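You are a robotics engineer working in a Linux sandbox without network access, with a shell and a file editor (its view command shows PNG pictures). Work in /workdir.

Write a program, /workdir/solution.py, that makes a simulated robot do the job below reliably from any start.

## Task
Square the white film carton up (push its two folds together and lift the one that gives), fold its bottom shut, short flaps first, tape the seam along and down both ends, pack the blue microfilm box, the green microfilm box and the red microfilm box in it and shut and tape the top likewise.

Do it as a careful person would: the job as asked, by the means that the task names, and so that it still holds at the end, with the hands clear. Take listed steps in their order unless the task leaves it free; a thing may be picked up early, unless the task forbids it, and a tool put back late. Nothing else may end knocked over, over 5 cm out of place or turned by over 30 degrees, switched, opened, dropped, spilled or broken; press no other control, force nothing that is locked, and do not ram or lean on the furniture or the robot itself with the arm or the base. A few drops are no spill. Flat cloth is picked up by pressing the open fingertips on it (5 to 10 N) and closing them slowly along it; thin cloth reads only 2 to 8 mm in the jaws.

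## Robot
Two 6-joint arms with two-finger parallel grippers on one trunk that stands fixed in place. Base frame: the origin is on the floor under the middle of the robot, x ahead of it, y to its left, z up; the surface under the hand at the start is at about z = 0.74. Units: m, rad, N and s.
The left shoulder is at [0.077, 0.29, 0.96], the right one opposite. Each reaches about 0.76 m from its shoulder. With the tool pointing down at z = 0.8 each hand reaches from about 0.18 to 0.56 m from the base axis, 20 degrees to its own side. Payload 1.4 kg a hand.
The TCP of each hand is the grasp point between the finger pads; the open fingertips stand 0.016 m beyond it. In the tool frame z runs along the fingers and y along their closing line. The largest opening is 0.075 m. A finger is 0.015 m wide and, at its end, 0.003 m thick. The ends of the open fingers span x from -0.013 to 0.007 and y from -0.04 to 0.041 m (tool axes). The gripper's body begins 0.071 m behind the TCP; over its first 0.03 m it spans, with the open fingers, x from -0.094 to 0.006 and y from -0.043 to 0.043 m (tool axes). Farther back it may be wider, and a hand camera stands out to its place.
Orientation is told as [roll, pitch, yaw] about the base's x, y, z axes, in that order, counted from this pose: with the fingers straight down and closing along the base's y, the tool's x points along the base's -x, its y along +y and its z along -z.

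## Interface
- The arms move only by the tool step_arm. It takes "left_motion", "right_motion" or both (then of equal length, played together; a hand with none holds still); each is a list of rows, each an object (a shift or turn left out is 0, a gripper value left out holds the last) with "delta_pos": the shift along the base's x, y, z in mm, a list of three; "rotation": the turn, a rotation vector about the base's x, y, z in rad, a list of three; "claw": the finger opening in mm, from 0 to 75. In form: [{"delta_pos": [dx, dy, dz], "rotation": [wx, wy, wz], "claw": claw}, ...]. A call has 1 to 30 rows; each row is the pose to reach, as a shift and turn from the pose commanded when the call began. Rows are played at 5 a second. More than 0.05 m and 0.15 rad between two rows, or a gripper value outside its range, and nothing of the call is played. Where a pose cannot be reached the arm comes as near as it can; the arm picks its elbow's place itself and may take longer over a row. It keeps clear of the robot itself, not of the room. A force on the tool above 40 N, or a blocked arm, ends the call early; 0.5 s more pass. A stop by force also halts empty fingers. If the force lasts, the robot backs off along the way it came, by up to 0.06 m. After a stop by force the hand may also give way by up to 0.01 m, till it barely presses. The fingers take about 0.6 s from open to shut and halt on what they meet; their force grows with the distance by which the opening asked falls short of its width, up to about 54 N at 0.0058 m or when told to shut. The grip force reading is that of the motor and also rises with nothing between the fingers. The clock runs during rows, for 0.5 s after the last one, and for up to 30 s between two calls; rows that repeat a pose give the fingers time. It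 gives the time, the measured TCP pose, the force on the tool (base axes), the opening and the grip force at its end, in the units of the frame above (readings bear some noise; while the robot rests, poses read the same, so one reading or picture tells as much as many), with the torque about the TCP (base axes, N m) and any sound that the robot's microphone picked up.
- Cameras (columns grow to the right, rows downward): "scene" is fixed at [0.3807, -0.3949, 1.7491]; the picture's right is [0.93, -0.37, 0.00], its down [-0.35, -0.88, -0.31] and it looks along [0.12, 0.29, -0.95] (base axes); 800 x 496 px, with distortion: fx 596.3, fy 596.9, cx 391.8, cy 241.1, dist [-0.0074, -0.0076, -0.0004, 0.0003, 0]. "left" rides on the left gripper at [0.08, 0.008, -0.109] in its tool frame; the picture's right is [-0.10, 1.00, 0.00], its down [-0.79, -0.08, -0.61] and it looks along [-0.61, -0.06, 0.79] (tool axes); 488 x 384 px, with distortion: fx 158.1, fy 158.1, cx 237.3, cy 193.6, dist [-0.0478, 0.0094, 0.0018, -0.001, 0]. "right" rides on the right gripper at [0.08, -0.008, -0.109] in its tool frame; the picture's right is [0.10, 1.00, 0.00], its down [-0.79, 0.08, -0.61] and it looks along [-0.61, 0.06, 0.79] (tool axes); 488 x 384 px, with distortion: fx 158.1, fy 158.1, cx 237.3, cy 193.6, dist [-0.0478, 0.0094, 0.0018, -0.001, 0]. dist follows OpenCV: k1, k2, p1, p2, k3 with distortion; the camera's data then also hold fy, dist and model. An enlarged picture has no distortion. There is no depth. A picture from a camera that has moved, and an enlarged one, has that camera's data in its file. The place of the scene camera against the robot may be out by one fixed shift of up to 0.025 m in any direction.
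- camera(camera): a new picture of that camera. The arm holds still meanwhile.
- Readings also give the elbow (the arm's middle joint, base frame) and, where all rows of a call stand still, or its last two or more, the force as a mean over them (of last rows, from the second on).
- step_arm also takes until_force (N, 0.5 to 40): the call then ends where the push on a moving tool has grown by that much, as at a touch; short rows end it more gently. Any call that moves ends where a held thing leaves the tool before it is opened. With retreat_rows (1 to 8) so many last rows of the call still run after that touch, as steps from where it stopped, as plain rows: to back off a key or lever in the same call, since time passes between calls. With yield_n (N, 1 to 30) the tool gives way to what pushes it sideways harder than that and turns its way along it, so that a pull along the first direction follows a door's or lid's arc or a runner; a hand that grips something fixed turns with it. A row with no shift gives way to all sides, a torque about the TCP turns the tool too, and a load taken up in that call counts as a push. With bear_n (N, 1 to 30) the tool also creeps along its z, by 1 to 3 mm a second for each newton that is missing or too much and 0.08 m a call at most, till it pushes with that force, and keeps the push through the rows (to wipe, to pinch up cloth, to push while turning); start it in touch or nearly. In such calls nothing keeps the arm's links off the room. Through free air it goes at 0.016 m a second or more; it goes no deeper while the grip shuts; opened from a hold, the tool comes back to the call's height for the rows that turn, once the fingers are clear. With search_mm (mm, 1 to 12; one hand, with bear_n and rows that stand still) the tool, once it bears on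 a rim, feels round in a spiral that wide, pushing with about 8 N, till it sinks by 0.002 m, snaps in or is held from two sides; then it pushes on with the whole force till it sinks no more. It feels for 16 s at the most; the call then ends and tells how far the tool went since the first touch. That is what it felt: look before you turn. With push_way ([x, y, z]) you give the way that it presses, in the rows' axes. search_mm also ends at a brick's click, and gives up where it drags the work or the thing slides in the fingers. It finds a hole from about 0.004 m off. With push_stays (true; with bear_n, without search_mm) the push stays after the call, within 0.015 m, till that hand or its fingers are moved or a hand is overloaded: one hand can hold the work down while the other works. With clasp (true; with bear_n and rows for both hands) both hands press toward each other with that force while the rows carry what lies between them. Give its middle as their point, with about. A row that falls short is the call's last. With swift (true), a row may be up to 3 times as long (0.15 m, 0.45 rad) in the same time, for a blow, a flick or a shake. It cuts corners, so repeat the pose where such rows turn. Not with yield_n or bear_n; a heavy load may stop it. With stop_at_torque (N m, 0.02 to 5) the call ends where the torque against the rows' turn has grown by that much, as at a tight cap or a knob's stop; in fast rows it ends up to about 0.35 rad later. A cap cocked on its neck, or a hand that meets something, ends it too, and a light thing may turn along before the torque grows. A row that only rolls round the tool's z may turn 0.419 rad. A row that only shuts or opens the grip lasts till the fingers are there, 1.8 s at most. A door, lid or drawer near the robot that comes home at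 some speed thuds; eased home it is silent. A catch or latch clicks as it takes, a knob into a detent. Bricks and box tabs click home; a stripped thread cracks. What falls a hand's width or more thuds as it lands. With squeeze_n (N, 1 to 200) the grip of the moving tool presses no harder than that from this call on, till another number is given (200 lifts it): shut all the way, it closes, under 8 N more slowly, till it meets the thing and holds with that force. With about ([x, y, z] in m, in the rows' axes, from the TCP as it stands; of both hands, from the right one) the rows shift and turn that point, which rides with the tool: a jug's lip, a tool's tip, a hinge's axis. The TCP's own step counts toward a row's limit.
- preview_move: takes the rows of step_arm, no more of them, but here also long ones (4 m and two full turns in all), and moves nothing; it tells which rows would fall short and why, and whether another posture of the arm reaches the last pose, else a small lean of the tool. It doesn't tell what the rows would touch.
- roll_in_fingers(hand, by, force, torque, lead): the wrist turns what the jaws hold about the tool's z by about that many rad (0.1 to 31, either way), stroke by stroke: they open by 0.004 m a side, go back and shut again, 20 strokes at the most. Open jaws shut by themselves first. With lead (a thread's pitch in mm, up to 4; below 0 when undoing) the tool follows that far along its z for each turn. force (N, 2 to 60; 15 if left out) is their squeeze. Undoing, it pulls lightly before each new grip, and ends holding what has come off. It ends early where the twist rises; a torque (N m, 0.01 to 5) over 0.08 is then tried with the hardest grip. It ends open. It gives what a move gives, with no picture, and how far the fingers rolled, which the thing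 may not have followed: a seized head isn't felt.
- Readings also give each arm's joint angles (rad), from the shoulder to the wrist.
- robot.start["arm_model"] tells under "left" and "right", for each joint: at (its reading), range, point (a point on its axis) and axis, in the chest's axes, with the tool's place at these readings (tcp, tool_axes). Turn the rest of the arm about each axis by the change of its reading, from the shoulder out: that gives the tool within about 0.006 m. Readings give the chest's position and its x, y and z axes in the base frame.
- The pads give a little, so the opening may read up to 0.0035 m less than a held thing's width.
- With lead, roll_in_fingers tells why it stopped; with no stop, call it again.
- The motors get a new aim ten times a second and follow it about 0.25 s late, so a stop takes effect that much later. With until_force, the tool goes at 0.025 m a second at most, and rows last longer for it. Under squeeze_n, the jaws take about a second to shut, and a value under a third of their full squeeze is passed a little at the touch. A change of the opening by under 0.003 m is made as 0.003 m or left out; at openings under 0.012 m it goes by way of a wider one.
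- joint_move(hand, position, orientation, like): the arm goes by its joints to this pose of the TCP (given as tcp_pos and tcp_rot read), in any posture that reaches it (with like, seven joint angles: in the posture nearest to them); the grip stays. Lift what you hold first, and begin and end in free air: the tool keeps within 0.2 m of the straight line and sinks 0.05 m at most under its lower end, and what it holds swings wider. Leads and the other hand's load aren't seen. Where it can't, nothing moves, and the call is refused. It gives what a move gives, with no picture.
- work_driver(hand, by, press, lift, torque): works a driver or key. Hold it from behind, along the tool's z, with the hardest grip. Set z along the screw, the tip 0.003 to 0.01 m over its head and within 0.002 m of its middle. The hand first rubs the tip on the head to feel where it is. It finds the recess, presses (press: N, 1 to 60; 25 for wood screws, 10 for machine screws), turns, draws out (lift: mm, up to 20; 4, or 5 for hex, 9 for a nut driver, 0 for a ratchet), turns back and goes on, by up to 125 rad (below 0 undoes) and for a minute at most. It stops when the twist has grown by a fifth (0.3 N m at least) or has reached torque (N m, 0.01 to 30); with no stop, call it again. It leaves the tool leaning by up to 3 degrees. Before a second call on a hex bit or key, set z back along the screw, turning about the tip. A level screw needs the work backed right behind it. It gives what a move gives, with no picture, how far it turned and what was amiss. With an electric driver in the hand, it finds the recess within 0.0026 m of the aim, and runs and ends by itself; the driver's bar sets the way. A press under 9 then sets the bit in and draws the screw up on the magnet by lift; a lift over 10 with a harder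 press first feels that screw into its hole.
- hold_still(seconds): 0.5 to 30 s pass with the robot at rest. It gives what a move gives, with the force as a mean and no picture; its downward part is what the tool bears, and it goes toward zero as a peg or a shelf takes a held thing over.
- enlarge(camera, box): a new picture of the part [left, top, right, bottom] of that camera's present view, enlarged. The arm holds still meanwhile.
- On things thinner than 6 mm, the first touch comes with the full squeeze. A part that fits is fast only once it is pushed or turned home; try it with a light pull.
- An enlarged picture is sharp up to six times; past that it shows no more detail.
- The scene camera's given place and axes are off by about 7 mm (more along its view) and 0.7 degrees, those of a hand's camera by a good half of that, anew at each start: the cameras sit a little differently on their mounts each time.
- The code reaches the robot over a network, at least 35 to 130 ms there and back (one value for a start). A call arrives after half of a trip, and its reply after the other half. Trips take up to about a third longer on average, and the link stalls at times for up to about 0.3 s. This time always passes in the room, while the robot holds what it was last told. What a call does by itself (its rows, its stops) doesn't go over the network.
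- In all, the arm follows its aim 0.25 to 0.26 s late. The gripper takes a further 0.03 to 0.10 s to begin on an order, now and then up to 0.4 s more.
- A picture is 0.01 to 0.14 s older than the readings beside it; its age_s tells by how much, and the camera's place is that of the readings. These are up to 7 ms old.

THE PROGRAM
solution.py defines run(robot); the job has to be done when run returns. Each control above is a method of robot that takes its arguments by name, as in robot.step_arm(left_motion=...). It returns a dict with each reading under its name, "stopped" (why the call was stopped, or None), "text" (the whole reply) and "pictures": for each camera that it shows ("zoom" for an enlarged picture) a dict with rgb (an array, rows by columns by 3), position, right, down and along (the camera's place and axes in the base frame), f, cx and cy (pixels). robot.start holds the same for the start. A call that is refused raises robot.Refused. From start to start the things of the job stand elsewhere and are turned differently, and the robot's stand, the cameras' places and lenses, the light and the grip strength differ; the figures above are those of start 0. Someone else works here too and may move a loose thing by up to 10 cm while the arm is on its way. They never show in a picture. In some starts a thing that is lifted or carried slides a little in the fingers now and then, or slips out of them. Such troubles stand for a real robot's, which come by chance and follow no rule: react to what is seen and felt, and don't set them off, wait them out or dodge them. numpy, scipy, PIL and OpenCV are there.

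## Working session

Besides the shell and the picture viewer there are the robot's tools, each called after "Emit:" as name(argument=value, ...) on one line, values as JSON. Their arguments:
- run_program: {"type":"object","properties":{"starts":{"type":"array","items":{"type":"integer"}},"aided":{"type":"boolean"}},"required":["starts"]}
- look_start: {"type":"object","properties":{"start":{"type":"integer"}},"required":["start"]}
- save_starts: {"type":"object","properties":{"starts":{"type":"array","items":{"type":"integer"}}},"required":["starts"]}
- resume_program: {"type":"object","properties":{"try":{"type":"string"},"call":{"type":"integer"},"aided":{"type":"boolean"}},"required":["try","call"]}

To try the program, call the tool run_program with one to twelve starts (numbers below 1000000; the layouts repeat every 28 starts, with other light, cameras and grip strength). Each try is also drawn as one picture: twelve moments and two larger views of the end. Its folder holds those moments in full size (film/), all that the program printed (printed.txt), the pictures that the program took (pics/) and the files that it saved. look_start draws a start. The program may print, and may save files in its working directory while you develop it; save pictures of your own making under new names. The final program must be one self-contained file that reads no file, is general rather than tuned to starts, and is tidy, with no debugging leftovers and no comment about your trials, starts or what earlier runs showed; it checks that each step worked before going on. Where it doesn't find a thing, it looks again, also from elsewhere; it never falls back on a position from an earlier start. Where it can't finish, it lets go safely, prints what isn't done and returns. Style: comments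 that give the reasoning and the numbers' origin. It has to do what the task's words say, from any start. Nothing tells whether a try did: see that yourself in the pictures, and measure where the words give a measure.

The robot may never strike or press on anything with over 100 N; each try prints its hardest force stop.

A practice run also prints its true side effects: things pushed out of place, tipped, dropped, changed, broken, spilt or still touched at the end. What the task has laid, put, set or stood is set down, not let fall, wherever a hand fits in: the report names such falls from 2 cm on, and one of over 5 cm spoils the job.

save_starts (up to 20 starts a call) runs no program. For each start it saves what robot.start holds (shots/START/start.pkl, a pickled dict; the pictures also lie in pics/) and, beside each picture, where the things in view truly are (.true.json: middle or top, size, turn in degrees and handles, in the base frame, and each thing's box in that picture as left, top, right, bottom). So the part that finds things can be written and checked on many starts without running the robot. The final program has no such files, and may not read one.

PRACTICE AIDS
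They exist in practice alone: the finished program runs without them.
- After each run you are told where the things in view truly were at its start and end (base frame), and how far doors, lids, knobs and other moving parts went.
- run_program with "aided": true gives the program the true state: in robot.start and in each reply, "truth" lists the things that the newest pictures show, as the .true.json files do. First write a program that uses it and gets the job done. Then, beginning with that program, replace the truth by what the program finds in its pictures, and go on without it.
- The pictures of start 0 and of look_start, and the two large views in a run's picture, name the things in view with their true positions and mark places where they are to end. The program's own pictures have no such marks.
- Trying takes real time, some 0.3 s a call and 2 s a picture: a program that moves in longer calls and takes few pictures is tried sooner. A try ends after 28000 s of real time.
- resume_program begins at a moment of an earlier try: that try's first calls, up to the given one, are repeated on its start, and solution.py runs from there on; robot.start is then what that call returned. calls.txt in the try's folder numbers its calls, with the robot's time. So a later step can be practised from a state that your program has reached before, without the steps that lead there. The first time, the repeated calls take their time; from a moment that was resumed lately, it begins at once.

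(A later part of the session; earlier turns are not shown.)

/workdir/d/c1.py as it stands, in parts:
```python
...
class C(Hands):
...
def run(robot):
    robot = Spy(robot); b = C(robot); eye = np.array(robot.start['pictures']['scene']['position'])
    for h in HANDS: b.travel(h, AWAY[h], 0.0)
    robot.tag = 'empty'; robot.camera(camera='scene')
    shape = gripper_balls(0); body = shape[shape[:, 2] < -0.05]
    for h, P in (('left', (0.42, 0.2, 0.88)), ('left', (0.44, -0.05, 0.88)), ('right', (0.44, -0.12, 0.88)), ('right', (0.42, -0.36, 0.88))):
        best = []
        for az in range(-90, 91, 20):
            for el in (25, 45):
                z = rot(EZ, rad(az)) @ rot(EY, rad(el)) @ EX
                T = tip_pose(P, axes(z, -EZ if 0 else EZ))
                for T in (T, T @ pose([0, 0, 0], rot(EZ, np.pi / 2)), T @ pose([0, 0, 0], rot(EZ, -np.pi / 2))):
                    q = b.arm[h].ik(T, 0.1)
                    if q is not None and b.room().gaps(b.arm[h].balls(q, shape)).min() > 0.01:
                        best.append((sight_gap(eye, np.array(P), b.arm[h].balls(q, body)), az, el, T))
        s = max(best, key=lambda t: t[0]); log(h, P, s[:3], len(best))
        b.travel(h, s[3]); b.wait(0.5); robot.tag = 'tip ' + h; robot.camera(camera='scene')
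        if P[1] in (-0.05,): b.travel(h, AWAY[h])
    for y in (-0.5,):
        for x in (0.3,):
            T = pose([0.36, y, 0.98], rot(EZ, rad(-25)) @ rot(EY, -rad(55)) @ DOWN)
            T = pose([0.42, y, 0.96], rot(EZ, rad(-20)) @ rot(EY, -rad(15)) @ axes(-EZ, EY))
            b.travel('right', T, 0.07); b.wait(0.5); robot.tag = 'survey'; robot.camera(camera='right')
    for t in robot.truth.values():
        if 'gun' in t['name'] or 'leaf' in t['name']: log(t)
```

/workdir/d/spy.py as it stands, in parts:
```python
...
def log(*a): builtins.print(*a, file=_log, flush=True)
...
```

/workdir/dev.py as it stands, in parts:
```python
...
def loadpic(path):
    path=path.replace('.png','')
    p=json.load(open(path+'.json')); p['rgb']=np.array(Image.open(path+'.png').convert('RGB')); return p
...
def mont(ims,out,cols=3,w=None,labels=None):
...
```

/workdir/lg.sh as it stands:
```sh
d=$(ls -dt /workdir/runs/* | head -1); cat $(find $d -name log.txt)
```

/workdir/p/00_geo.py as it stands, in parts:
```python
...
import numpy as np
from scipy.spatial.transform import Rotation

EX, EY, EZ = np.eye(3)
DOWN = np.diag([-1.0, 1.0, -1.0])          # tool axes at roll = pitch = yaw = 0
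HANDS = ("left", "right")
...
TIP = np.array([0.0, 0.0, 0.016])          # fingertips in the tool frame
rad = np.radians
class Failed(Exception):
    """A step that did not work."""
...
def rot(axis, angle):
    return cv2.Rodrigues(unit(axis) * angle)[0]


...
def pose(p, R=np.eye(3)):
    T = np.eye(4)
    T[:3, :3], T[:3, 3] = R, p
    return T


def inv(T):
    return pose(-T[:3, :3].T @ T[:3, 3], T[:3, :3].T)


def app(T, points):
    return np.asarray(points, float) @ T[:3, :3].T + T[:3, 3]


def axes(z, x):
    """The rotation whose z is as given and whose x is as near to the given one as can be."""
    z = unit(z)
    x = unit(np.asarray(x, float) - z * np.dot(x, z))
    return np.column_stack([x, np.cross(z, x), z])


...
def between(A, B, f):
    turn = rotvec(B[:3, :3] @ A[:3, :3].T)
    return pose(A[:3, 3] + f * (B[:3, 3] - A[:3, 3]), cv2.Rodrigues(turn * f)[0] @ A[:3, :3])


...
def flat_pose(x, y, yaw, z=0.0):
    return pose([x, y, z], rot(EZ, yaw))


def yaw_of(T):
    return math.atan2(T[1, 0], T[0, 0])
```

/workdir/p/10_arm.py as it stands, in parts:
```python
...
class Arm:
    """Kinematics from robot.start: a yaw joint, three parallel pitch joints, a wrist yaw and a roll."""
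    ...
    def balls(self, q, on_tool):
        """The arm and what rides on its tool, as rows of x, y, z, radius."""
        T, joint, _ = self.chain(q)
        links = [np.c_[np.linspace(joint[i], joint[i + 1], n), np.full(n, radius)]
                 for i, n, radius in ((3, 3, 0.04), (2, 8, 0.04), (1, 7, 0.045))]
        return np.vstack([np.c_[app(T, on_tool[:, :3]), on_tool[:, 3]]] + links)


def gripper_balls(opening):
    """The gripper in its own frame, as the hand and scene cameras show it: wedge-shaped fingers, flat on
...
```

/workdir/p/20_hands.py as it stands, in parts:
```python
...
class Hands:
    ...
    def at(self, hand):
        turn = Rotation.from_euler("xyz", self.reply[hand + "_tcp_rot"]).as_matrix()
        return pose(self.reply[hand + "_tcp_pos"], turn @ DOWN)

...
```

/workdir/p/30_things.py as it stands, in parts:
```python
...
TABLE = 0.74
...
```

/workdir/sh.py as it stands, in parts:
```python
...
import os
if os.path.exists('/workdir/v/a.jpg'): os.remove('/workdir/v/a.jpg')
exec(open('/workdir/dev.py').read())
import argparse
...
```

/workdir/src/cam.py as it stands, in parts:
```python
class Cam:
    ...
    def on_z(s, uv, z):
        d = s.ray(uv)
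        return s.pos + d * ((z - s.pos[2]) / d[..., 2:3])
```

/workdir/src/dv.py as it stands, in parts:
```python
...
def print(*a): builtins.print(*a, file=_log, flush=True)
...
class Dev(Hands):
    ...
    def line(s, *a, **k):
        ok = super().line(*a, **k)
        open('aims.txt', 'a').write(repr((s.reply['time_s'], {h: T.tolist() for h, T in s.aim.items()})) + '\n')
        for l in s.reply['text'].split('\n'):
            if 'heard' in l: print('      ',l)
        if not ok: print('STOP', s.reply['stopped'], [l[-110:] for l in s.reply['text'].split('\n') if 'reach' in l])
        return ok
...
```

Emit:
run_program(starts=[3,22], aided=true)

```text
start 3: the program ran to its end; ended at 40 s after 19 calls; force stops 0; side effects: none; picture: runs/050_start3/film.png
truly, at the start (base frame, m): white film carton middle [0.366, -0.088, 0.742], turned -58.0 degrees; blue microfilm box middle [0.314, 0.274, 0.789], turned -16.0 degrees; white film carton inside top [0.322, -0.115, 0.828], turned -58.0 degrees; green microfilm box middle [0.409, 0.144, 0.789], turned -93.0 degrees; red microfilm box middle [0.557, 0.227, 0.789], turned 4.0 degrees; white film carton left bottom flap middle [0.265, -0.11, 0.749], turned to 0.0 degrees (shut 90.0, open 0.0); white film carton left wall middle [0.347, -0.058, 0.749], turned to 2.0 degrees (shut 90.0, open 0.0); white film carton front bottom flap middle [0.281, -0.142, 0.742], turned to 0.0 degrees (shut 90.0, open 0.0); white film carton left top flap middle [0.429, -0.006, 0.749], turned to 0.0 degrees (shut 90.0, open 0.0); white film carton front top flap middle [0.452, -0.033, 0.742], turned to 0.0 degrees (shut 90.0, open 0.0); white film carton back bottom flap middle [0.372, -0.285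, 0.752], turned to 0.0 degrees (shut 90.0, open 0.0); white film carton back wall middle [0.457, -0.231, 0.752], turned to 178.0 degrees (shut 90.0, open 0.0); white film carton right bottom flap middle [0.394, -0.313, 0.745], turned to -0.0 degrees (shut 90.0, open 0.0); white film carton back top flap middle [0.543, -0.177, 0.752], turned to 0.0 degrees (shut 90.0, open 0.0)
truly, at the end (base frame, m): white film carton middle [0.366, -0.088, 0.742], turned -58.0 degrees; blue microfilm box middle [0.314, 0.274, 0.789], turned -16.0 degrees; white film carton inside top [0.322, -0.115, 0.828], turned -58.0 degrees; green microfilm box middle [0.409, 0.144, 0.789], turned -93.0 degrees; red microfilm box middle [0.557, 0.227, 0.789], turned 4.0 degrees; red tape gun middle [0.428, -0.475, 0.769], turned 17.0 degrees; white film carton right bottom flap middle [0.394, -0.313, 0.745], turned to -0.0 degrees (shut 90.0, open 0.0); white film carton back bottom flap middle [0.372, -0.285, 0.752], turned to 0.0 degrees (shut 90.0, open 0.0); white film carton back wall middle [0.457, -0.231, 0.752], turned to 178.0 degrees (shut 90.0, open 0.0); white film carton back top flap middle [0.543, -0.177, 0.752], turned to 0.0 degrees (shut 90.0, open 0.0); white film carton front bottom flap middle [0.281, -0.142, 0.742], turned to 0.0 degrees (shut 90.0, open 0.0)
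truly, parts that move: white film carton left bottom flap turns from 90 (shut) to 0 (open) degrees: 0 at the start, 0 to 0 on the way, 0 at the end; white film carton left wall turns from 90 (shut) to 0 (open) degrees: 2 at the start, 2 to 2 on the way, 2 at the end; white film carton front bottom flap turns from 90 (shut) to 0 (open) degrees: 0 at the start, 0 to 0 on the way, 0 at the end; white film carton left top flap turns from 90 (shut) to 0 (open) degrees: 0 at the start, 0 to 0 on the way, 0 at the end; white film carton front top flap turns from 90 (shut) to 0 (open) degrees: 0 at the start, 0 to 0 on the way, 0 at the end; white film carton back bottom flap turns from 90 (shut) to 0 (open) degrees: 0 at the start, 0 to 0 on the way, 0 at the end; white film carton back wall turns from 90 (shut) to 0 (open) degrees: 178 at the start, 178 to 178 on the way, 178 at the end; white film carton right bottom flap turns from 90 (shut) to 0 (open) degrees: -0 at the start, -0 to -0 on the way, -0 at the end

start 22: the program ran to its end; ended at 40 s after 19 calls; force stops 0; side effects: none; picture: runs/050_start22/film.png
truly, at the start (base frame, m): white film carton middle [0.479, -0.096, 0.742], turned -93.0 degrees; blue microfilm box middle [0.553, 0.131, 0.789], turned -164.0 degrees; white film carton inside top [0.427, -0.093, 0.828], turned -93.0 degrees; green microfilm box middle [0.406, 0.156, 0.789], turned 96.0 degrees; red microfilm box middle [0.549, 0.267, 0.789], turned -142.0 degrees; white film carton left bottom flap middle [0.384, -0.055, 0.749], turned to 0.0 degrees (shut 90.0, open 0.0); white film carton front bottom flap middle [0.378, -0.09, 0.742], turned to 0.0 degrees (shut 90.0, open 0.0); white film carton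 back bottom flap middle [0.368, -0.259, 0.752], turned to 0.0 degrees (shut 90.0, open 0.0); white film carton left wall middle [0.481, -0.061, 0.749], turned to 2.0 degrees (shut 90.0, open 0.0); white film carton back wall middle [0.469, -0.265, 0.752], turned to 178.0 degrees (shut 90.0, open 0.0); white film carton left top flap middle [0.578, -0.066, 0.749], turned to 0.0 degrees (shut 90.0, open 0.0); white film carton front top flap middle [0.58, -0.101, 0.742], turned to 0.0 degrees (shut 90.0, open 0.0); white film carton back top flap middle [0.57, -0.271, 0.752], turned to 0.0 degrees (shut 90.0, open 0.0)
truly, at the end (base frame, m): white film carton middle [0.479, -0.096, 0.742], turned -93.0 degrees; blue microfilm box middle [0.553, 0.131, 0.789], turned -164.0 degrees; white film carton inside top [0.427, -0.093, 0.828], turned -93.0 degrees; green microfilm box middle [0.406, 0.156, 0.789], turned 96.0 degrees; red microfilm box middle [0.549, 0.267, 0.789], turned -142.0 degrees; red tape gun middle [0.519, -0.536, 0.769], turned 32.0 degrees; white film carton right wall middle [0.467, -0.3, 0.745], turned to 2.0 degrees (shut 90.0, open 0.0); white film carton right bottom flap middle [0.37, -0.295, 0.745], turned to -0.0 degrees (shut 90.0, open 0.0); white film carton back wall middle [0.469, -0.265, 0.752], turned to 178.0 degrees (shut 90.0, open 0.0); white film carton back bottom flap middle [0.368, -0.259, 0.752], turned to 0.0 degrees (shut 90.0, open 0.0); white film carton right top flap middle [0.564, -0.306, 0.745], turned to -0.0 degrees (shut 90.0, open 0.0); white film carton back top flap middle [0.57, -0.271, 0.752], turned to 0.0 degrees (shut 90.0, open 0.0)
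truly, parts that move: white film carton left bottom flap turns from 90 (shut) to 0 (open) degrees: 0 at the start, 0 to 0 on the way, 0 at the end; white film carton front bottom flap turns from 90 (shut) to 0 (open) degrees: 0 at the start, 0 to 0 on the way, 0 at the end; white film carton back bottom flap turns from 90 (shut) to 0 (open) degrees: 0 at the start, 0 to 0 on the way, 0 at the end; white film carton left wall turns from 90 (shut) to 0 (open) degrees: 2 at the start, 2 to 2 on the way, 2 at the end; white film carton back wall turns from 90 (shut) to 0 (open) degrees: 178 at the start, 178 to 178 on the way, 178 at the end; white film carton left top flap turns from 90 (shut) to 0 (open) degrees: 0 at the start, 0 to 0 on the way, 0 at the end; white film carton front top flap turns from 90 (shut) to 0 (open) degrees: 0 at the start, 0 to 0 on the way, 0 at the end; white film carton back top flap turns from 90 (shut) to 0 (open) degrees: 0 at the start, 0 to 0 on the way, 0 at the end
```

```bash
cd /workdir; cat runs/050*/log.txt; cat > t9.py <<'E'
exec(open('dev.py').read())
F=[f for d in sorted(glob.glob('runs/050*')) for f in sorted(glob.glob(d+'/pics/*.png')) if '000_' not in f]
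mont(F,'a.jpg',3,640)
E
python3 t9.py
```

```text
left (0.42, 0.2, 0.88) (np.float64(0.06294050112327562), 50, 25) 27
left (0.44, -0.05, 0.88) (np.float64(0.05234068252508069), 10, 25) 19
right (0.44, -0.12, 0.88) (np.float64(0.07637203648160543), 90, 25) 25
right (0.42, -0.36, 0.88) (np.float64(0.07637053822847281), 70, 25) 28
{'name': 'leaflet', 'centre': [0.748, -0.102, 0.873], 'size': [0.42, 0.193, 0.265], 'yaw': -95.0, 'tilt': 0, 'foot_top_z': [0.74, 1.005]}
{'name': 'red tape gun', 'centre': [0.519, -0.536, 0.769], 'size': [0.307, 0.125, 0.058], 'yaw': 32.0, 'tilt': 0, 'foot_top_z': [0.74, 0.798], 'handles': [[0.448, -0.6, 0.769]]}
left (0.42, 0.2, 0.88) (np.float64(0.0763471894516119), -90, 25) 27
left (0.44, -0.05, 0.88) (np.float64(0.07635300940599751), -90, 25) 19
right (0.44, -0.12, 0.88) (np.float64(0.07582577300211354), -50, 25) 25
right (0.42, -0.36, 0.88) (np.float64(0.07635078300943204), -90, 25) 28
{'name': 'red tape gun', 'centre': [0.428, -0.475, 0.769], 'size': [0.307, 0.125, 0.058], 'yaw': 17.0, 'tilt': 0, 'foot_top_z': [0.74, 0.798], 'handles': [[0.344, -0.52, 0.769]]}
{'name': 'leaflet', 'centre': [0.762, 0.055, 0.873], 'size': [0.42, 0.193, 0.265], 'yaw': -89.0, 'tilt': 0, 'foot_top_z': [0.74, 1.005]}
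```

View /workdir/v/a.jpg

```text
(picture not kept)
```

```bash
cd /workdir; cat > t9.py <<'E'
exec(open('dev.py').read())
ims=[]
for s in (0,6,17,22,25,10,20,7,19,11,9,2):
    p=loadpic(f'shots/{s}/pics/000_scene.png'); c=Cam(p)
    T={t['name']:t for t in json.load(open(f'shots/{s}/pics/000_scene.true.json'))['things']}
    if 'blue microfilm box' not in T: continue
    u,v=c.px(T['blue microfilm box']['centre']).astype(int)
    im=cv2.copyMakeBorder(p['rgb'],60,60,60,60,0)[v:v+120,u:u+120]
    f=cv2.GaussianBlur(im.astype(np.float32),(0,0),0.7); r,g,b=f.transpose(2,0,1)
    F=p['rgb'].astype(float); k=(F[...,2]-F[...,0])/(F[...,2]+F[...,0]+10); m=k>0.15
    k2=(F[...,2]-F[...,1])/(F[...,2]+F[...,1]+10)
    print(s,np.median(F[m],0),np.percentile(k[m],[5,50,95,99]),np.percentile(k2[m],[5,50,95,99]))
    col=lambda a:cv2.applyColorMap(np.clip(a*255,0,255).astype(np.uint8),cv2.COLORMAP_JET)[...,::-1]
    ims+=[im,col(0.5+((b-r)/(b+r+10)-np.median(k[m]))*1.5),col(0.5+((b-g)/(b+g+10)-np.median(k2[m]))*2.5)]
mont(ims,'a.jpg',9,200)
E
python3 t9.py
```

```text
0 [ 75.  96. 105.] [0.151 0.158 0.482 0.57 ] [0.034 0.047 0.217 0.246]
6 [ 69.  94. 117.] [0.188 0.242 0.28  0.347] [0.072 0.099 0.12  0.16 ]
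17 [ 88. 111. 132.] [0.159 0.191 0.255 0.401] [0.065 0.083 0.118 0.207]
22 [ 69.  90. 104.] [0.163 0.195 0.245 0.565] [0.056 0.071 0.091 0.302]
25 [ 93. 121. 137.] [0.157 0.188 0.22  0.358] [0.048 0.062 0.081 0.156]
10 [36. 56. 84.] [0.156 0.349 0.468 0.495] [0.05  0.181 0.245 0.254]
20 [ 88. 110. 125.] [0.152 0.165 0.194 0.346] [0.047 0.06  0.08  0.179]
7 [ 73.  94. 109.] [0.156 0.184 0.215 0.276] [0.053 0.069 0.089 0.131]
19 [ 94. 120. 139.] [0.162 0.185 0.204 0.379] [0.062 0.072 0.083 0.158]
11 [ 70.  94. 109.] [0.16  0.2   0.245 0.279] [0.049 0.069 0.094 0.113]
9 [ 78.  99. 109.] [0.151 0.157 0.224 0.454] [0.039 0.051 0.088 0.222]
2 [ 73.  93. 108.] [0.16  0.183 0.207 0.273] [0.06  0.071 0.083 0.116]
```

View /workdir/v/a.jpg

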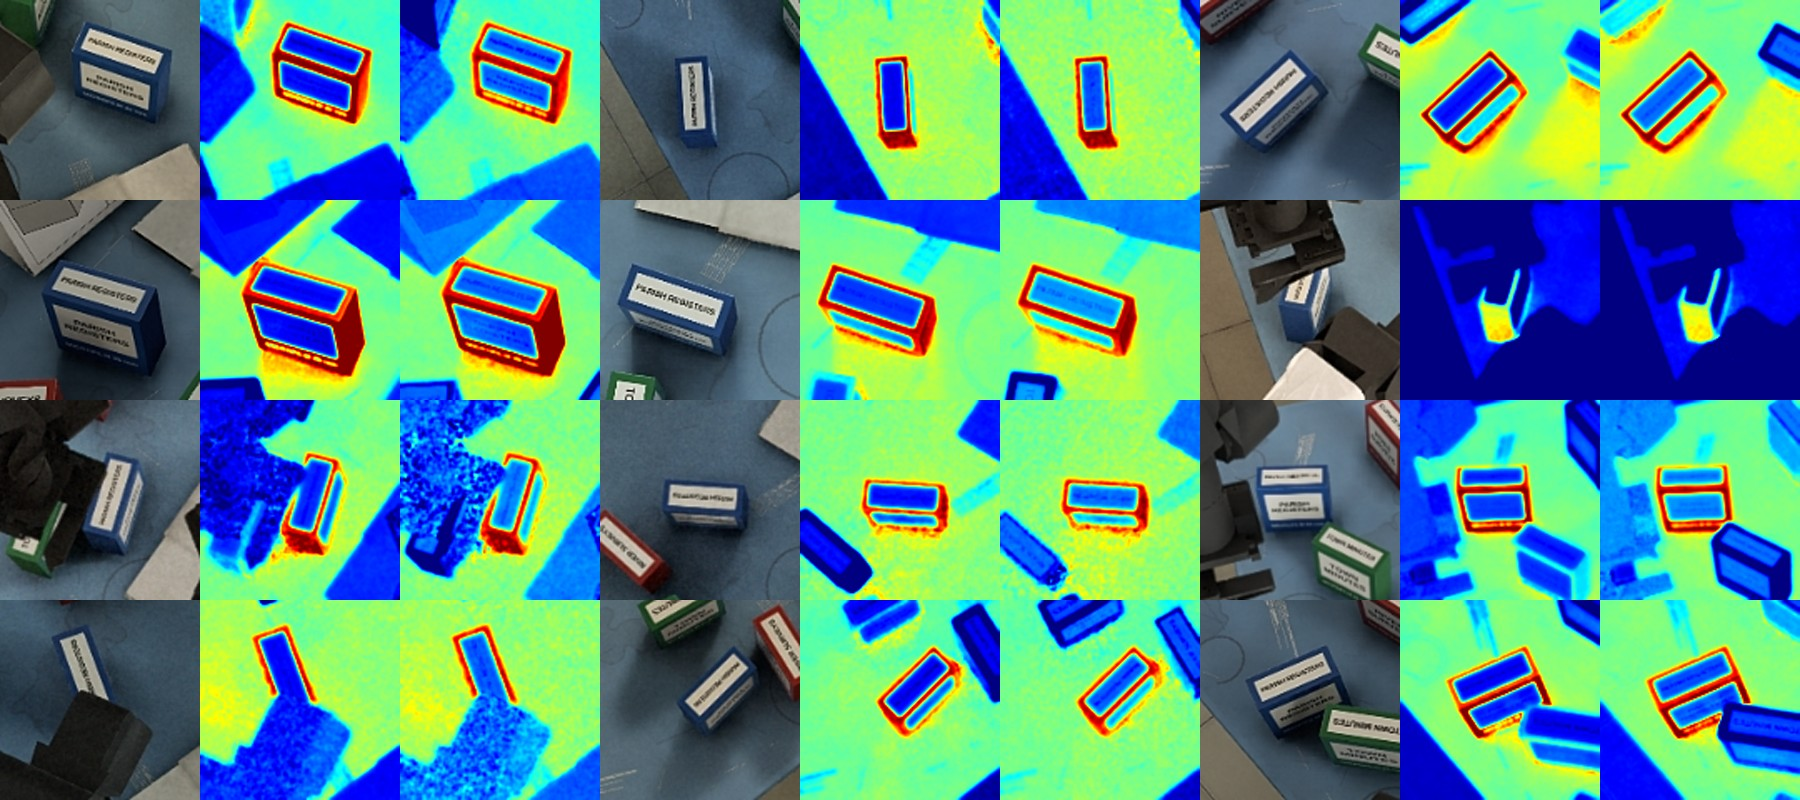

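```bash
cd /workdir; cat > t9.py <<'E'
exec(open('dev.py').read())
def chroma(rgb):
    L=np.log(cv2.GaussianBlur(rgb.astype(np.float32),(0,0),0.7)+6); return np.dstack([L[...,2]-L[...,0],L[...,1]-(L[...,0]+L[...,2])/2]),L.max(2)
ims=[]
for cam in ('scene','right','left'):
  H=np.zeros((300,400))
  for s in range(28):
    p=loadpic(f'shots/{s}/pics/000_{cam}.png'); c=Cam(p); C,L=chroma(p['rgb'])
    h,w=L.shape; uv=np.dstack(np.meshgrid(np.arange(w),np.arange(h)))[::2,::2].astype(float); P=c.on_z(uv,0.74); d=c.ray(uv)
    m=(d[...,2]<0)&(P[...,0]>0.38)&(P[...,0]<0.8)&(P[...,1]<0.38)&(P[...,1]>-0.7)&(L[::2,::2]>np.log(45))
    X=C[::2,::2][m]
    t=np.percentile(X[:,0],85); t=np.median(X[np.abs(X[:,0]-t)<0.15],0)
    if cam=='scene' or s<8: print(cam,s,t,m.sum(),np.exp(np.median(L[::2,::2][m][np.abs(X[:,0]-t[0])<0.1])).round())
    X=X-t
    H+=np.histogram2d(X[:,1],X[:,0],(300,400),((-1.0,1.0),(-2.6,1.4)))[0]
  im=cv2.applyColorMap(np.clip(np.log1p(H)*28,0,255).astype(np.uint8),cv2.COLORMAP_JET)[::-1,:,::-1].copy()
  im=cv2.resize(im,(800,600),interpolation=0)
  for u in np.arange(-2.5,1.5,0.5): x=int((u+2.6)*200); cv2.line(im,(x,0),(x,600),(255,255,255)); cv2.putText(im,'%.1f'%u,(x,590),0,0.5,(255,255,255))
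  for v in np.arange(-1,1,0.25): y=int((1-v)*300); cv2.line(im,(0,y),(800,y),(160,160,160)); cv2.putText(im,'%.2f'%v,(0,y),0,0.5,(255,255,255))
  ims.append(im)
mont(ims[:2],'a.jpg',2,800)
E
python3 t9.py
```

```text
scene 0 [0.249 0.07 ] 28843 114.0
scene 1 [0.349 0.042] 18956 117.0
scene 2 [0.363 0.041] 27505 106.0
scene 3 [0.408 0.064] 24028 136.0
scene 4 [0.364 0.06 ] 26689 128.0
scene 5 [0.368 0.05 ] 21781 173.0
scene 6 [0.5   0.045] 21934 120.0
scene 7 [0.36  0.044] 18940 116.0
scene 8 [0.36  0.043] 34170 117.0
scene 9 [0.257 0.05 ] 19795 124.0
scene 10 [0.213 0.043] 22114 149.0
scene 11 [0.413 0.061] 30730 105.0
scene 12 [0.322 0.08 ] 20499 130.0
scene 13 [0.366 0.06 ] 25455 111.0
scene 14 [0.31  0.066] 21544 131.0
scene 15 [0.388 0.056] 18867 145.0
scene 16 [0.248 0.049] 23120 119.0
scene 17 [0.315 0.027] 21879 148.0
scene 18 [0.285 0.04 ] 19501 111.0
scene 19 [0.371 0.041] 19681 141.0
scene 20 [0.294 0.041] 23269 143.0
scene 21 [0.297 0.043] 16400 113.0
scene 22 [0.387 0.053] 22958 100.0
scene 23 [0.39  0.053] 23098 151.0
scene 24 [0.367 0.044] 17346 123.0
scene 25 [0.367 0.062] 30513 142.0
scene 26 [0.282 0.044] 18461 141.0
scene 27 [0.376 0.05 ] 24772 121.0
right 0 [0.204 0.069] 7087 124.0
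right 1 [0.316 0.037] 5310 119.0
right 2 [0.309 0.041] 6034 123.0
right 3 [0.277 0.045] 5782 157.0
right 4 [0.358 0.067] 6639 116.0
right 5 [0.327 0.043] 5641 134.0
right 6 [0.403 0.03 ] 4995 137.0
right 7 [0.275 0.035] 5031 127.0
left 0 [0.228 0.069] 6421 118.0
left 1 [0.41  0.038] 3657 159.0
left 2 [0.302 0.034] 3916 134.0
left 3 [0.251 0.035] 3278 118.0
left 4 [0.34  0.063] 3779 121.0
left 5 [0.234 0.04 ] 3468 146.0
left 6 [0.424 0.033] 3590 126.0
left 7 [0.303 0.033] 3538 110.0
```

View /workdir/v/a.jpg

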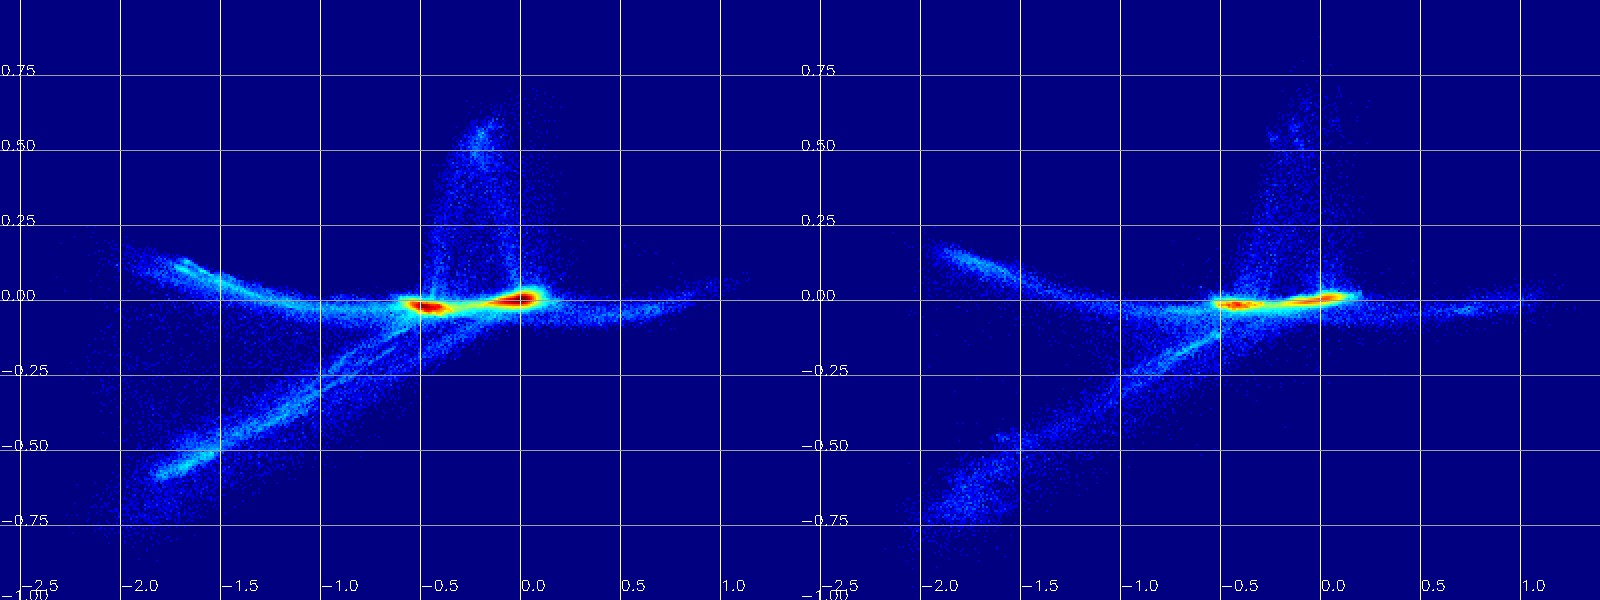

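```bash
cd /workdir; cat > p/35_view.py <<'E'


# ---------------------------------------------------------------- pictures

CORNERS = np.array([(x, y, z) for x in (-1, 1) for y in (-1, 1) for z in (-1, 1)], float)


def block(T, half):
    return app(T, CORNERS * half)


def drum(middle, radius, half):
    return np.array([middle + radius * rot(EZ, a)[:, 0] + z * EZ
                     for a in np.arange(20) * np.pi / 10 for z in (-half, half)])


def grown(mask, pixels):
    """A mask made larger by so many pixels, or smaller if below zero."""
    disc = cv2.getStructuringElement(cv2.MORPH_ELLIPSE, (2 * abs(pixels) + 1,) * 2)
    return (cv2.dilate if pixels > 0 else cv2.erode)(mask.astype(np.uint8), disc) > 0


def patches(mask, least):
    """The pixels of each connected patch of at least that many, the largest first."""
    _, labels, stats, _ = cv2.connectedComponentsWithStats(mask.astype(np.uint8))
    area = stats[1:, cv2.CC_STAT_AREA]
    return [np.argwhere(labels == i + 1)[:, ::-1] for i in np.argsort(-area) if area[i] >= least]


class View:
    """A picture freed of its distortion and sorted into colours.

    Colours are told by two log ratios, blue to red and green to both, which shade does not change. They
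    are counted from the table's, which takes out the camera's cast. On that scale card and labels lie at
    (-0.45, 0), the boxes at (0.6, 0), (-0.2, 0.5) and (-1.6, -0.5), and tape at (-1.65, 0.1); the limits
    below lie about halfway between."""

    def __init__(self, picture, fix=np.eye(4), cast=None):
        self.K = np.array([[picture["f"], 0, picture["cx"]], [0, picture.get("fy", picture["f"]), picture["cy"]],
                           [0, 0, 1]])
        self.T = fix @ pose(picture["position"], axes(picture["along"], picture["right"]))
        rgb = cv2.undistort(picture["rgb"], self.K, np.array(picture.get("dist", np.zeros(5)), float))
        rgb = cv2.GaussianBlur(rgb.astype(np.float32), (0, 0), 0.7)
        self.light = rgb.max(2)
        self.shape = self.light.shape
        red, green, blue = np.log(rgb + 6).transpose(2, 0, 1)
        ratios = np.dstack([blue - red, green - (red + blue) / 2])
        x, y, _ = self.on_level(np.dstack(np.indices(self.shape)[::-1]), TABLE).transpose(2, 0, 1)
        if cast is None:                   # the table is the bluer part of what lies ahead of the robot
            sample = np.dstack([ratios, self.light])[(x > 0.38) & (x < 0.8) & (np.abs(y + 0.16) < 0.54)
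                                                     & (self.light > 45)]
            if len(sample) < 500:
                raise Failed("the table is not in view")
            cast = np.median(sample[np.abs(sample[:, 0] - np.percentile(sample[:, 0], 85)) < 0.15], 0)
        self.cast = cast
        u, v = (ratios - cast[:2]).transpose(2, 0, 1)
        lit, plain = self.light > 0.22 * cast[2], np.abs(v) < 0.14
        self.colour = {"table": lit & plain & (u > -0.23) & (u < 0.3),
                       "white": (self.light > 0.42 * cast[2]) & plain & (u < -0.23) & (u > -0.9),
                       "blue": lit & plain & (u > 0.36),
                       "green": lit & (v > 0.27) & (u > -0.8),
                       "red": lit & (v < -0.24) & (u < -0.7),
                       "orange": lit & (v > -0.2) & (u < -1.0)}
        # The floor is as pale as card and the furniture as brown as tape, so only the table's outline counts.
        found = patches(grown(self.colour["table"] & (x > 0.1) & (x < 1.2) & (np.abs(y) < 1.1), -2), 150)
        self.outline = np.zeros((0, 2), np.int32)
        self.open = np.zeros(self.shape, np.uint8)
        if found:
            self.outline = cv2.convexHull(np.vstack([p for p in found if len(p) > len(found[0]) / 30]))[:, 0]
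            cv2.fillConvexPoly(self.open, self.outline, 1)
        self.open = self.open > 0

    def px(self, points):
        c = (np.asarray(points, float) - self.T[:3, 3]) @ self.T[:3, :3]
        return c[..., :2] / np.maximum(c[..., 2:], 0.01) * self.K[[0, 1], [0, 1]] + self.K[:2, 2]

    def on_level(self, pixels, z):
        """Where the rays through these pixels come down to the height z."""
        flat = (np.asarray(pixels, float) - self.K[:2, 2]) / self.K[[0, 1], [0, 1]]
        rays = flat @ self.T[:3, :2].T + self.T[:3, 2]
        return self.T[:3, 3] + rays * (z - self.T[2, 3]) / np.minimum(rays[..., 2:], -1e-3)

    def cover(self, parts):
        """The pixels that these convex parts fill."""
        mask = np.zeros(self.shape, np.uint8)
        for part in parts:
            corners = np.rint(16 * np.clip(self.px(part), -2000, 2000)).astype(np.int32)
            cv2.fillConvexPoly(mask, cv2.convexHull(corners), 1, shift=4)
        return mask.view(bool)

    def cover_balls(self, balls, extra):
        mask = np.zeros(self.shape, np.uint8)
        depth = (balls[:, :3] - self.T[:3, 3]) @ self.T[:3, 2]
        for (u, v), radius, d in zip(self.px(balls[:, :3]), balls[:, 3], depth):
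            if d > 0.05:
                cv2.circle(mask, (int(u), int(v)), int((radius + extra) * self.K[0, 0] / d), 1, -1)
        return mask.view(bool)

    def votes(self, wanted, against=("table",), hidden=False):
        """+1 where a pixel speaks for a thing of the wanted colours, -1 where against it, else 0."""
        plus, minus = (np.any([self.colour[name] for name in names], axis=0) for names in (wanted, against))
        return ((plus & self.open).astype(np.float32) - minus) * np.logical_not(hidden)

    def total(self, votes, parts):
        return float(cv2.sumElems(cv2.copyTo(votes, self.cover(parts).view(np.uint8)))[0])

    def match(self, votes, parts):
        """Shares of the parts' outline where the picture bears it out, and where it speaks against it."""
        inside = self.cover(parts)
        width = max(2, int(math.sqrt(inside.sum()) / 30))
        rim, ring = grown(inside, -width) & ~grown(inside, -2 * width), grown(inside, 2 * width) & ~grown(inside, width)
        if rim.sum() < 20 or ring.sum() < 20:
            return 0.0, 1.0
        return (min((votes[rim] > 0).mean(), (votes[ring] < 0).mean()),
                (votes[rim] < 0).mean() + (votes[ring] > 0).mean())


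def climb(score, start, steps, rounds=5):
    """The best score near start and where it is, in steps that are halved from round to round. Each step
    from start costs a few pixels' worth, so that what the picture can't tell stays as it was."""
    start, steps = np.array(start, float), np.array(steps, float)
    best, value = start, score(start)
    moves = [s * e for e in np.diag(steps) for s in (-1, 1)]
    moves += [a + b for a in moves[:2] for b in moves[2:4]]
    for halving in range(rounds):
        better = True
        while better:
            better = False
            for move in moves:
                trial = best + move / 2 ** halving
                result = score(trial) - 3 * np.linalg.norm((trial - start) / steps)
                if result > value:
                    best, value, better = trial, result, True
    return value, best


def xy_yaw(T):
    return [T[0, 3], T[1, 3], yaw_of(T)]


def fit_pose(view, terms, guesses, rounds=5):
    """The pose on a level, starting from each of the guesses, at which the parts of all terms (pairs of
    votes and parts in the thing's frame) gather the most votes."""
    z = guesses[0][2, 3]

    def score(p):
        T = flat_pose(*p, z)
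        return sum(view.total(votes, [app(T, part) for part in parts]) for votes, parts in terms)

    rough = max((climb(score, xy_yaw(T), (0.016, 0.016, 0.16), 2) for T in guesses), key=lambda r: r[0])[1]
    return flat_pose(*climb(score, rough, (0.008, 0.008, 0.08), rounds)[1], z)


def find_tips(view, empty, T):
    """The pixel at which the shut fingertips of a tool, read to be at T, truly show; None if unsure.
    The wedge of the fingers is slid over what is much darker than in the picture without them."""
    shape = gripper_balls(0.0)
    wedge = app(T, shape[(shape[:, 3] == 0) & (shape[:, 2] > -0.04), :3])
    tip = view.px(app(T, TIP))
    scale = 1000 * np.linalg.norm(app(T, TIP) - view.T[:3, 3]) / view.K[0, 0]      # mm a pixel
    finger, bare = 0.33 * view.cast[2], 0.75 * empty.light
    dark = np.clip((finger + bare - 2 * view.light) / np.maximum(bare - finger, 20), -1, 1) * (bare > 1.4 * finger)
    reach, size = 45, 22                   # mm: the camera may be out by 25 + 7 mm and 0.7 degrees at 1 m
    to_mm = np.c_[np.eye(2) * scale, reach + size - tip * scale]
    dark = cv2.warpAffine(dark.astype(np.float32), to_mm, (2 * (reach + size) + 1,) * 2)
    pattern = np.full((2 * size + 1,) * 2, -1, np.float32)
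    cv2.fillConvexPoly(pattern, cv2.convexHull(np.int32(16 * ((view.px(wedge) - tip) * scale + size))), 1, shift=4)
    pattern *= np.hypot(*(np.indices(pattern.shape) - size)) <= size
    pattern /= np.where(pattern > 0, (pattern > 0).sum(), (pattern < 0).sum()) * 2
    _, best, _, place = cv2.minMaxLoc(cv2.matchTemplate(dark, pattern.astype(np.float32), cv2.TM_CCORR))
    return tip + (np.array(place) - reach) / scale if best > 0.5 else None


def camera_fix(view, points, pixels):
    """The shift and turn of a camera that best explains these sightings. The spreads are the maker's for
    the camera (15 mm, 0.7 degrees) and 3 mm for where the fingertips truly are."""
    eye = view.T[:3, 3]

    def fix(p):
        R = cv2.Rodrigues(p[3:])[0]
        return pose(eye + p[:3] - R @ eye, R)

    def misfit(p):
        scale = np.linalg.norm(points - eye, axis=1, keepdims=True) / view.K[0, 0]
        errors = (view.px(app(inv(fix(p)), points)) - pixels) * scale
        return np.r_[errors.ravel() / 0.003, p[:3] / 0.015, p[3:] / rad(0.5)]

    return fix(least_squares(misfit, np.zeros(6), x_scale=0.01, loss="soft_l1", f_scale=2.0).x)
E
sed -i 's/^from scipy.spatial.transform import Rotation/from scipy.optimize import least_squares\nfrom scipy.spatial.transform import Rotation/' p/00_geo.py
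cat > dev.py <<'E'
import json,pickle,glob,os,sys,time,itertools
from PIL import Image
for f in sorted(glob.glob('/workdir/p/*.py')): exec(compile(open(f).read(),f,'exec'))
np.set_printoptions(precision=3, suppress=True, linewidth=220)
def loadpic(path):
    path=path.replace('.png','')
    p=json.load(open(path+'.json')); p['rgb']=np.array(Image.open(path+'.png').convert('RGB')); return p
def start(s): return pickle.load(open(f'/workdir/shots/{s}/start.pkl','rb'))
def last(n=0): return sorted(glob.glob('/workdir/runs/*'),key=os.path.getmtime)[-1-n]
def mont(ims,out,cols=3,w=None,labels=None):
    ims=[np.array(Image.open(i).convert('RGB')) if isinstance(i,str) else i for i in ims]
    w=w or ims[0].shape[1]
    ims=[cv2.resize(i,(w,int(i.shape[0]*w/i.shape[1])),interpolation=cv2.INTER_AREA if w<i.shape[1] else cv2.INTER_CUBIC) for i in ims]
    h=max(i.shape[0] for i in ims); R=(len(ims)+cols-1)//cols
    W=np.zeros((R*h,cols*w,3),np.uint8)
    for k,i in enumerate(ims):
        if i.ndim==2: i=np.dstack([i]*3)
        i=i.copy()
        if labels: cv2.putText(i,str(labels[k]),(3,14),0,0.5,(255,255,0),1)
        W[k//cols*h:k//cols*h+i.shape[0],k%cols*w:k%cols*w+w]=i
    Image.fromarray(W).save('/workdir/v/'+out,quality=90)
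S6=start(6); A={h:Arm(S6,h) for h in HANDS}
def calls(d):
    """all logged calls of a run folder, pictures lazily attached as ['file']"""
    f=open(d+'/calls.pkl','rb'); L=[]
    try:
        while 1: L.append(pickle.load(f))
    except Exception: pass
    F=sorted([p for p in glob.glob(d+'/pics/*.png') if int(os.path.basename(p).split('_')[0])],key=lambda p:int(os.path.basename(p).split('_')[0]))
    C=[c for c in L if c['name'] in ('camera','enlarge')]
    for c,p in zip(C[::-1],F[::-1]): c['file']=p
    T={}
    for c in L:
        T=dict(T); T.update({t['name'].replace('white film ',''):t for t in c['reply'].get('truth',[])}); c['truth']=T
    return L
def tool(r,h): return pose(r[h+'_tcp_pos'],Rotation.from_euler('xyz',r[h+'_tcp_rot']).as_matrix()@DOWN)
def undist(p): return cv2.undistort(p['rgb'],np.array([[p['f'],0,p['cx']],[0,p.get('fy',p['f']),p['cy']],[0,0,1]]),np.array(p.get('dist',np.zeros(5)),float))
def draw(im,v,parts,col=(255,255,0),k=1):
    for q in parts: cv2.polylines(im,[cv2.convexHull(np.int32(16*((np.clip(v.px(q),-2000,2000)+0.5)*k-0.5)))],True,col,1,cv2.LINE_AA,4)
    return im
PAL={'table':(60,110,160),'white':(255,255,255),'blue':(0,0,255),'green':(0,255,0),'red':(255,0,0),'orange':(255,160,0)}
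def classes(v):
    im=np.zeros(v.shape+(3,),np.uint8)
    for n,c in PAL.items(): im[v.colour[n]]=c
    im[~v.open]//=2
    return im
E
cat > t1.py <<'E'
exec(open('dev.py').read())
ims=[];cl=[]
for d in sorted(glob.glob('runs/050*')):
    L=[c for c in calls(d) if 'file' in c]
    t=time.time(); E=View(loadpic(L[0]['file'])); print(time.time()-t); cl.append(classes(E)); P=[];U=[]
    for c in L[1:5]:
        p=loadpic(c['file']); v=View(p,cast=E.cast); T=tool(c['reply'],c['tag'].split()[1]); u=find_tips(v,E,T); tip=v.px(app(T,TIP)); print(u-tip if u is not None else None)
        sh=gripper_balls(0); w=app(T,sh[(sh[:,3]==0)&(sh[:,2]>-0.04),:3]); k=6
        im=cv2.resize(undist(p),None,fx=k,fy=k,interpolation=cv2.INTER_CUBIC)
        if u is not None:
            cv2.polylines(im,[cv2.convexHull(np.int32((v.px(w)+u-tip+0.5)*k))],True,(255,255,0),1); P.append(app(T,TIP)); U.append(u)
        x,y=(tip*k).astype(int); ims.append(im[y-200:y+200,x-200:x+200])
    F=camera_fix(E,np.array(P),np.array(U)); print(F[:3,3], (E.px(app(inv(F),P))-U))
    cl.append(classes(View(loadpic(L[5]['file']))))
mont(ims+cl,'a.jpg',4,400)
E
python3 t1.py
```

```text
0.14227771759033203Traceback (most recent call last):
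  File "/workdir/t1.py", line 7, in <module>
    p=loadpic(c['file']); v=View(p,cast=E.cast); T=tool(c['reply'],c['tag'].split()[1]); u=find_tips(v,E,T); tip=v.px(app(T,TIP)); print(u-tip if u is not None else None)
                                                   ~~~~^^^^^^^^^^^^^^^^^^^^^^^^^^^^^^^^
  File "<string>", line 36, in tool
KeyError: 'left_tcp_pos'
```

View /workdir/v/a.jpg

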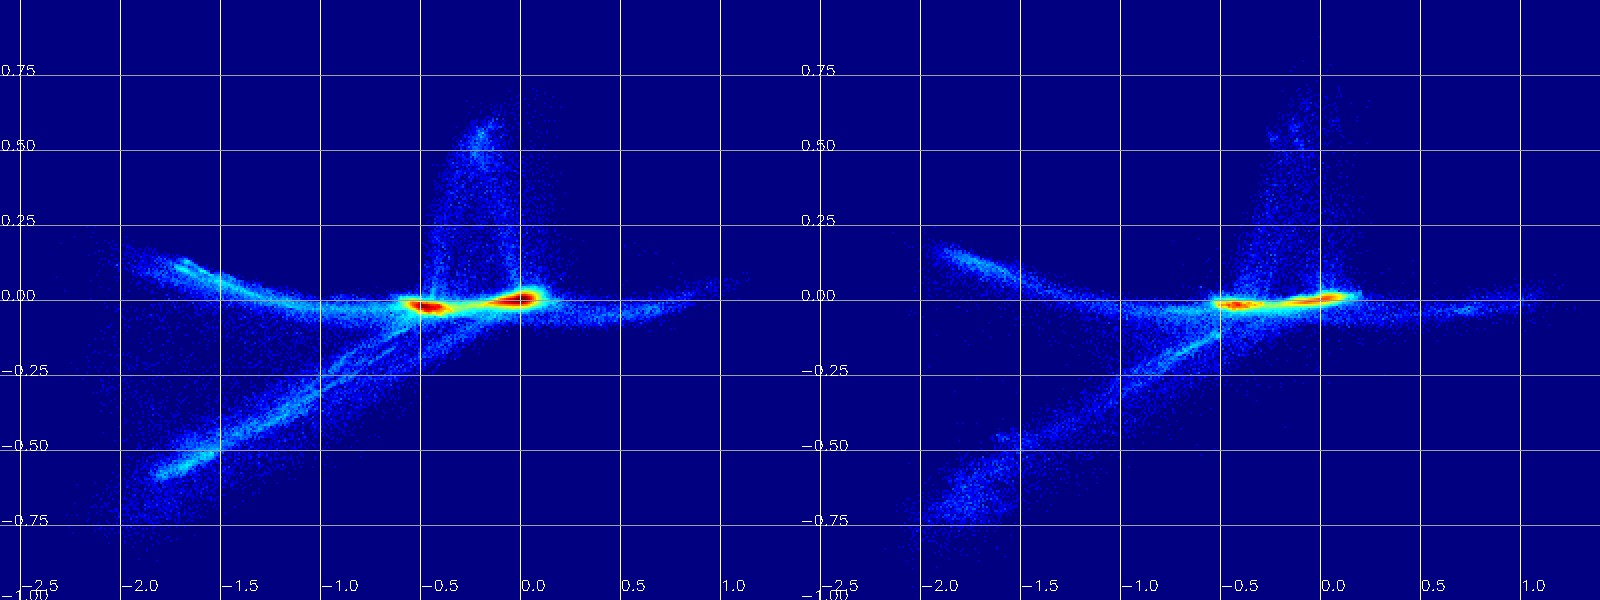

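```bash
cd /workdir; python3 - <<'E'
s=open('dev.py').read()
s=s.replace("    T={}\n    for c in L:\n","    T={}; R={}\n    for c in L:\n        R={**R,**c['reply']}; c['reply']={**R,'truth':c['reply'].get('truth',[])}\n")
s=s.replace("np.set_printoptions","if os.path.exists('/workdir/v/a.jpg'): os.remove('/workdir/v/a.jpg')\nnp.set_printoptions")
open('dev.py','w').write(s)
E
python3 t1.py
```

```text
0.12855958938598633
[7.288 8.017]
[7.769 8.416]
[ 3.112 11.203]
[ 4.926 12.04 ]
[ 0.012 -0.005  0.019] [[-0.07   0.612]
 [-1.908  1.547]
 [ 2.405 -0.988]
 [-0.429 -1.01 ]]
0.09417200088500977
[-12.279   5.873]
[-13.452   8.328]
[-10.797   1.35 ]
[-7.197  3.998]
[0.021 0.011 0.004] [[ 0.386 -0.497]
 [ 2.205 -3.375]
 [-0.236  3.515]
 [-2.782  0.677]]
```

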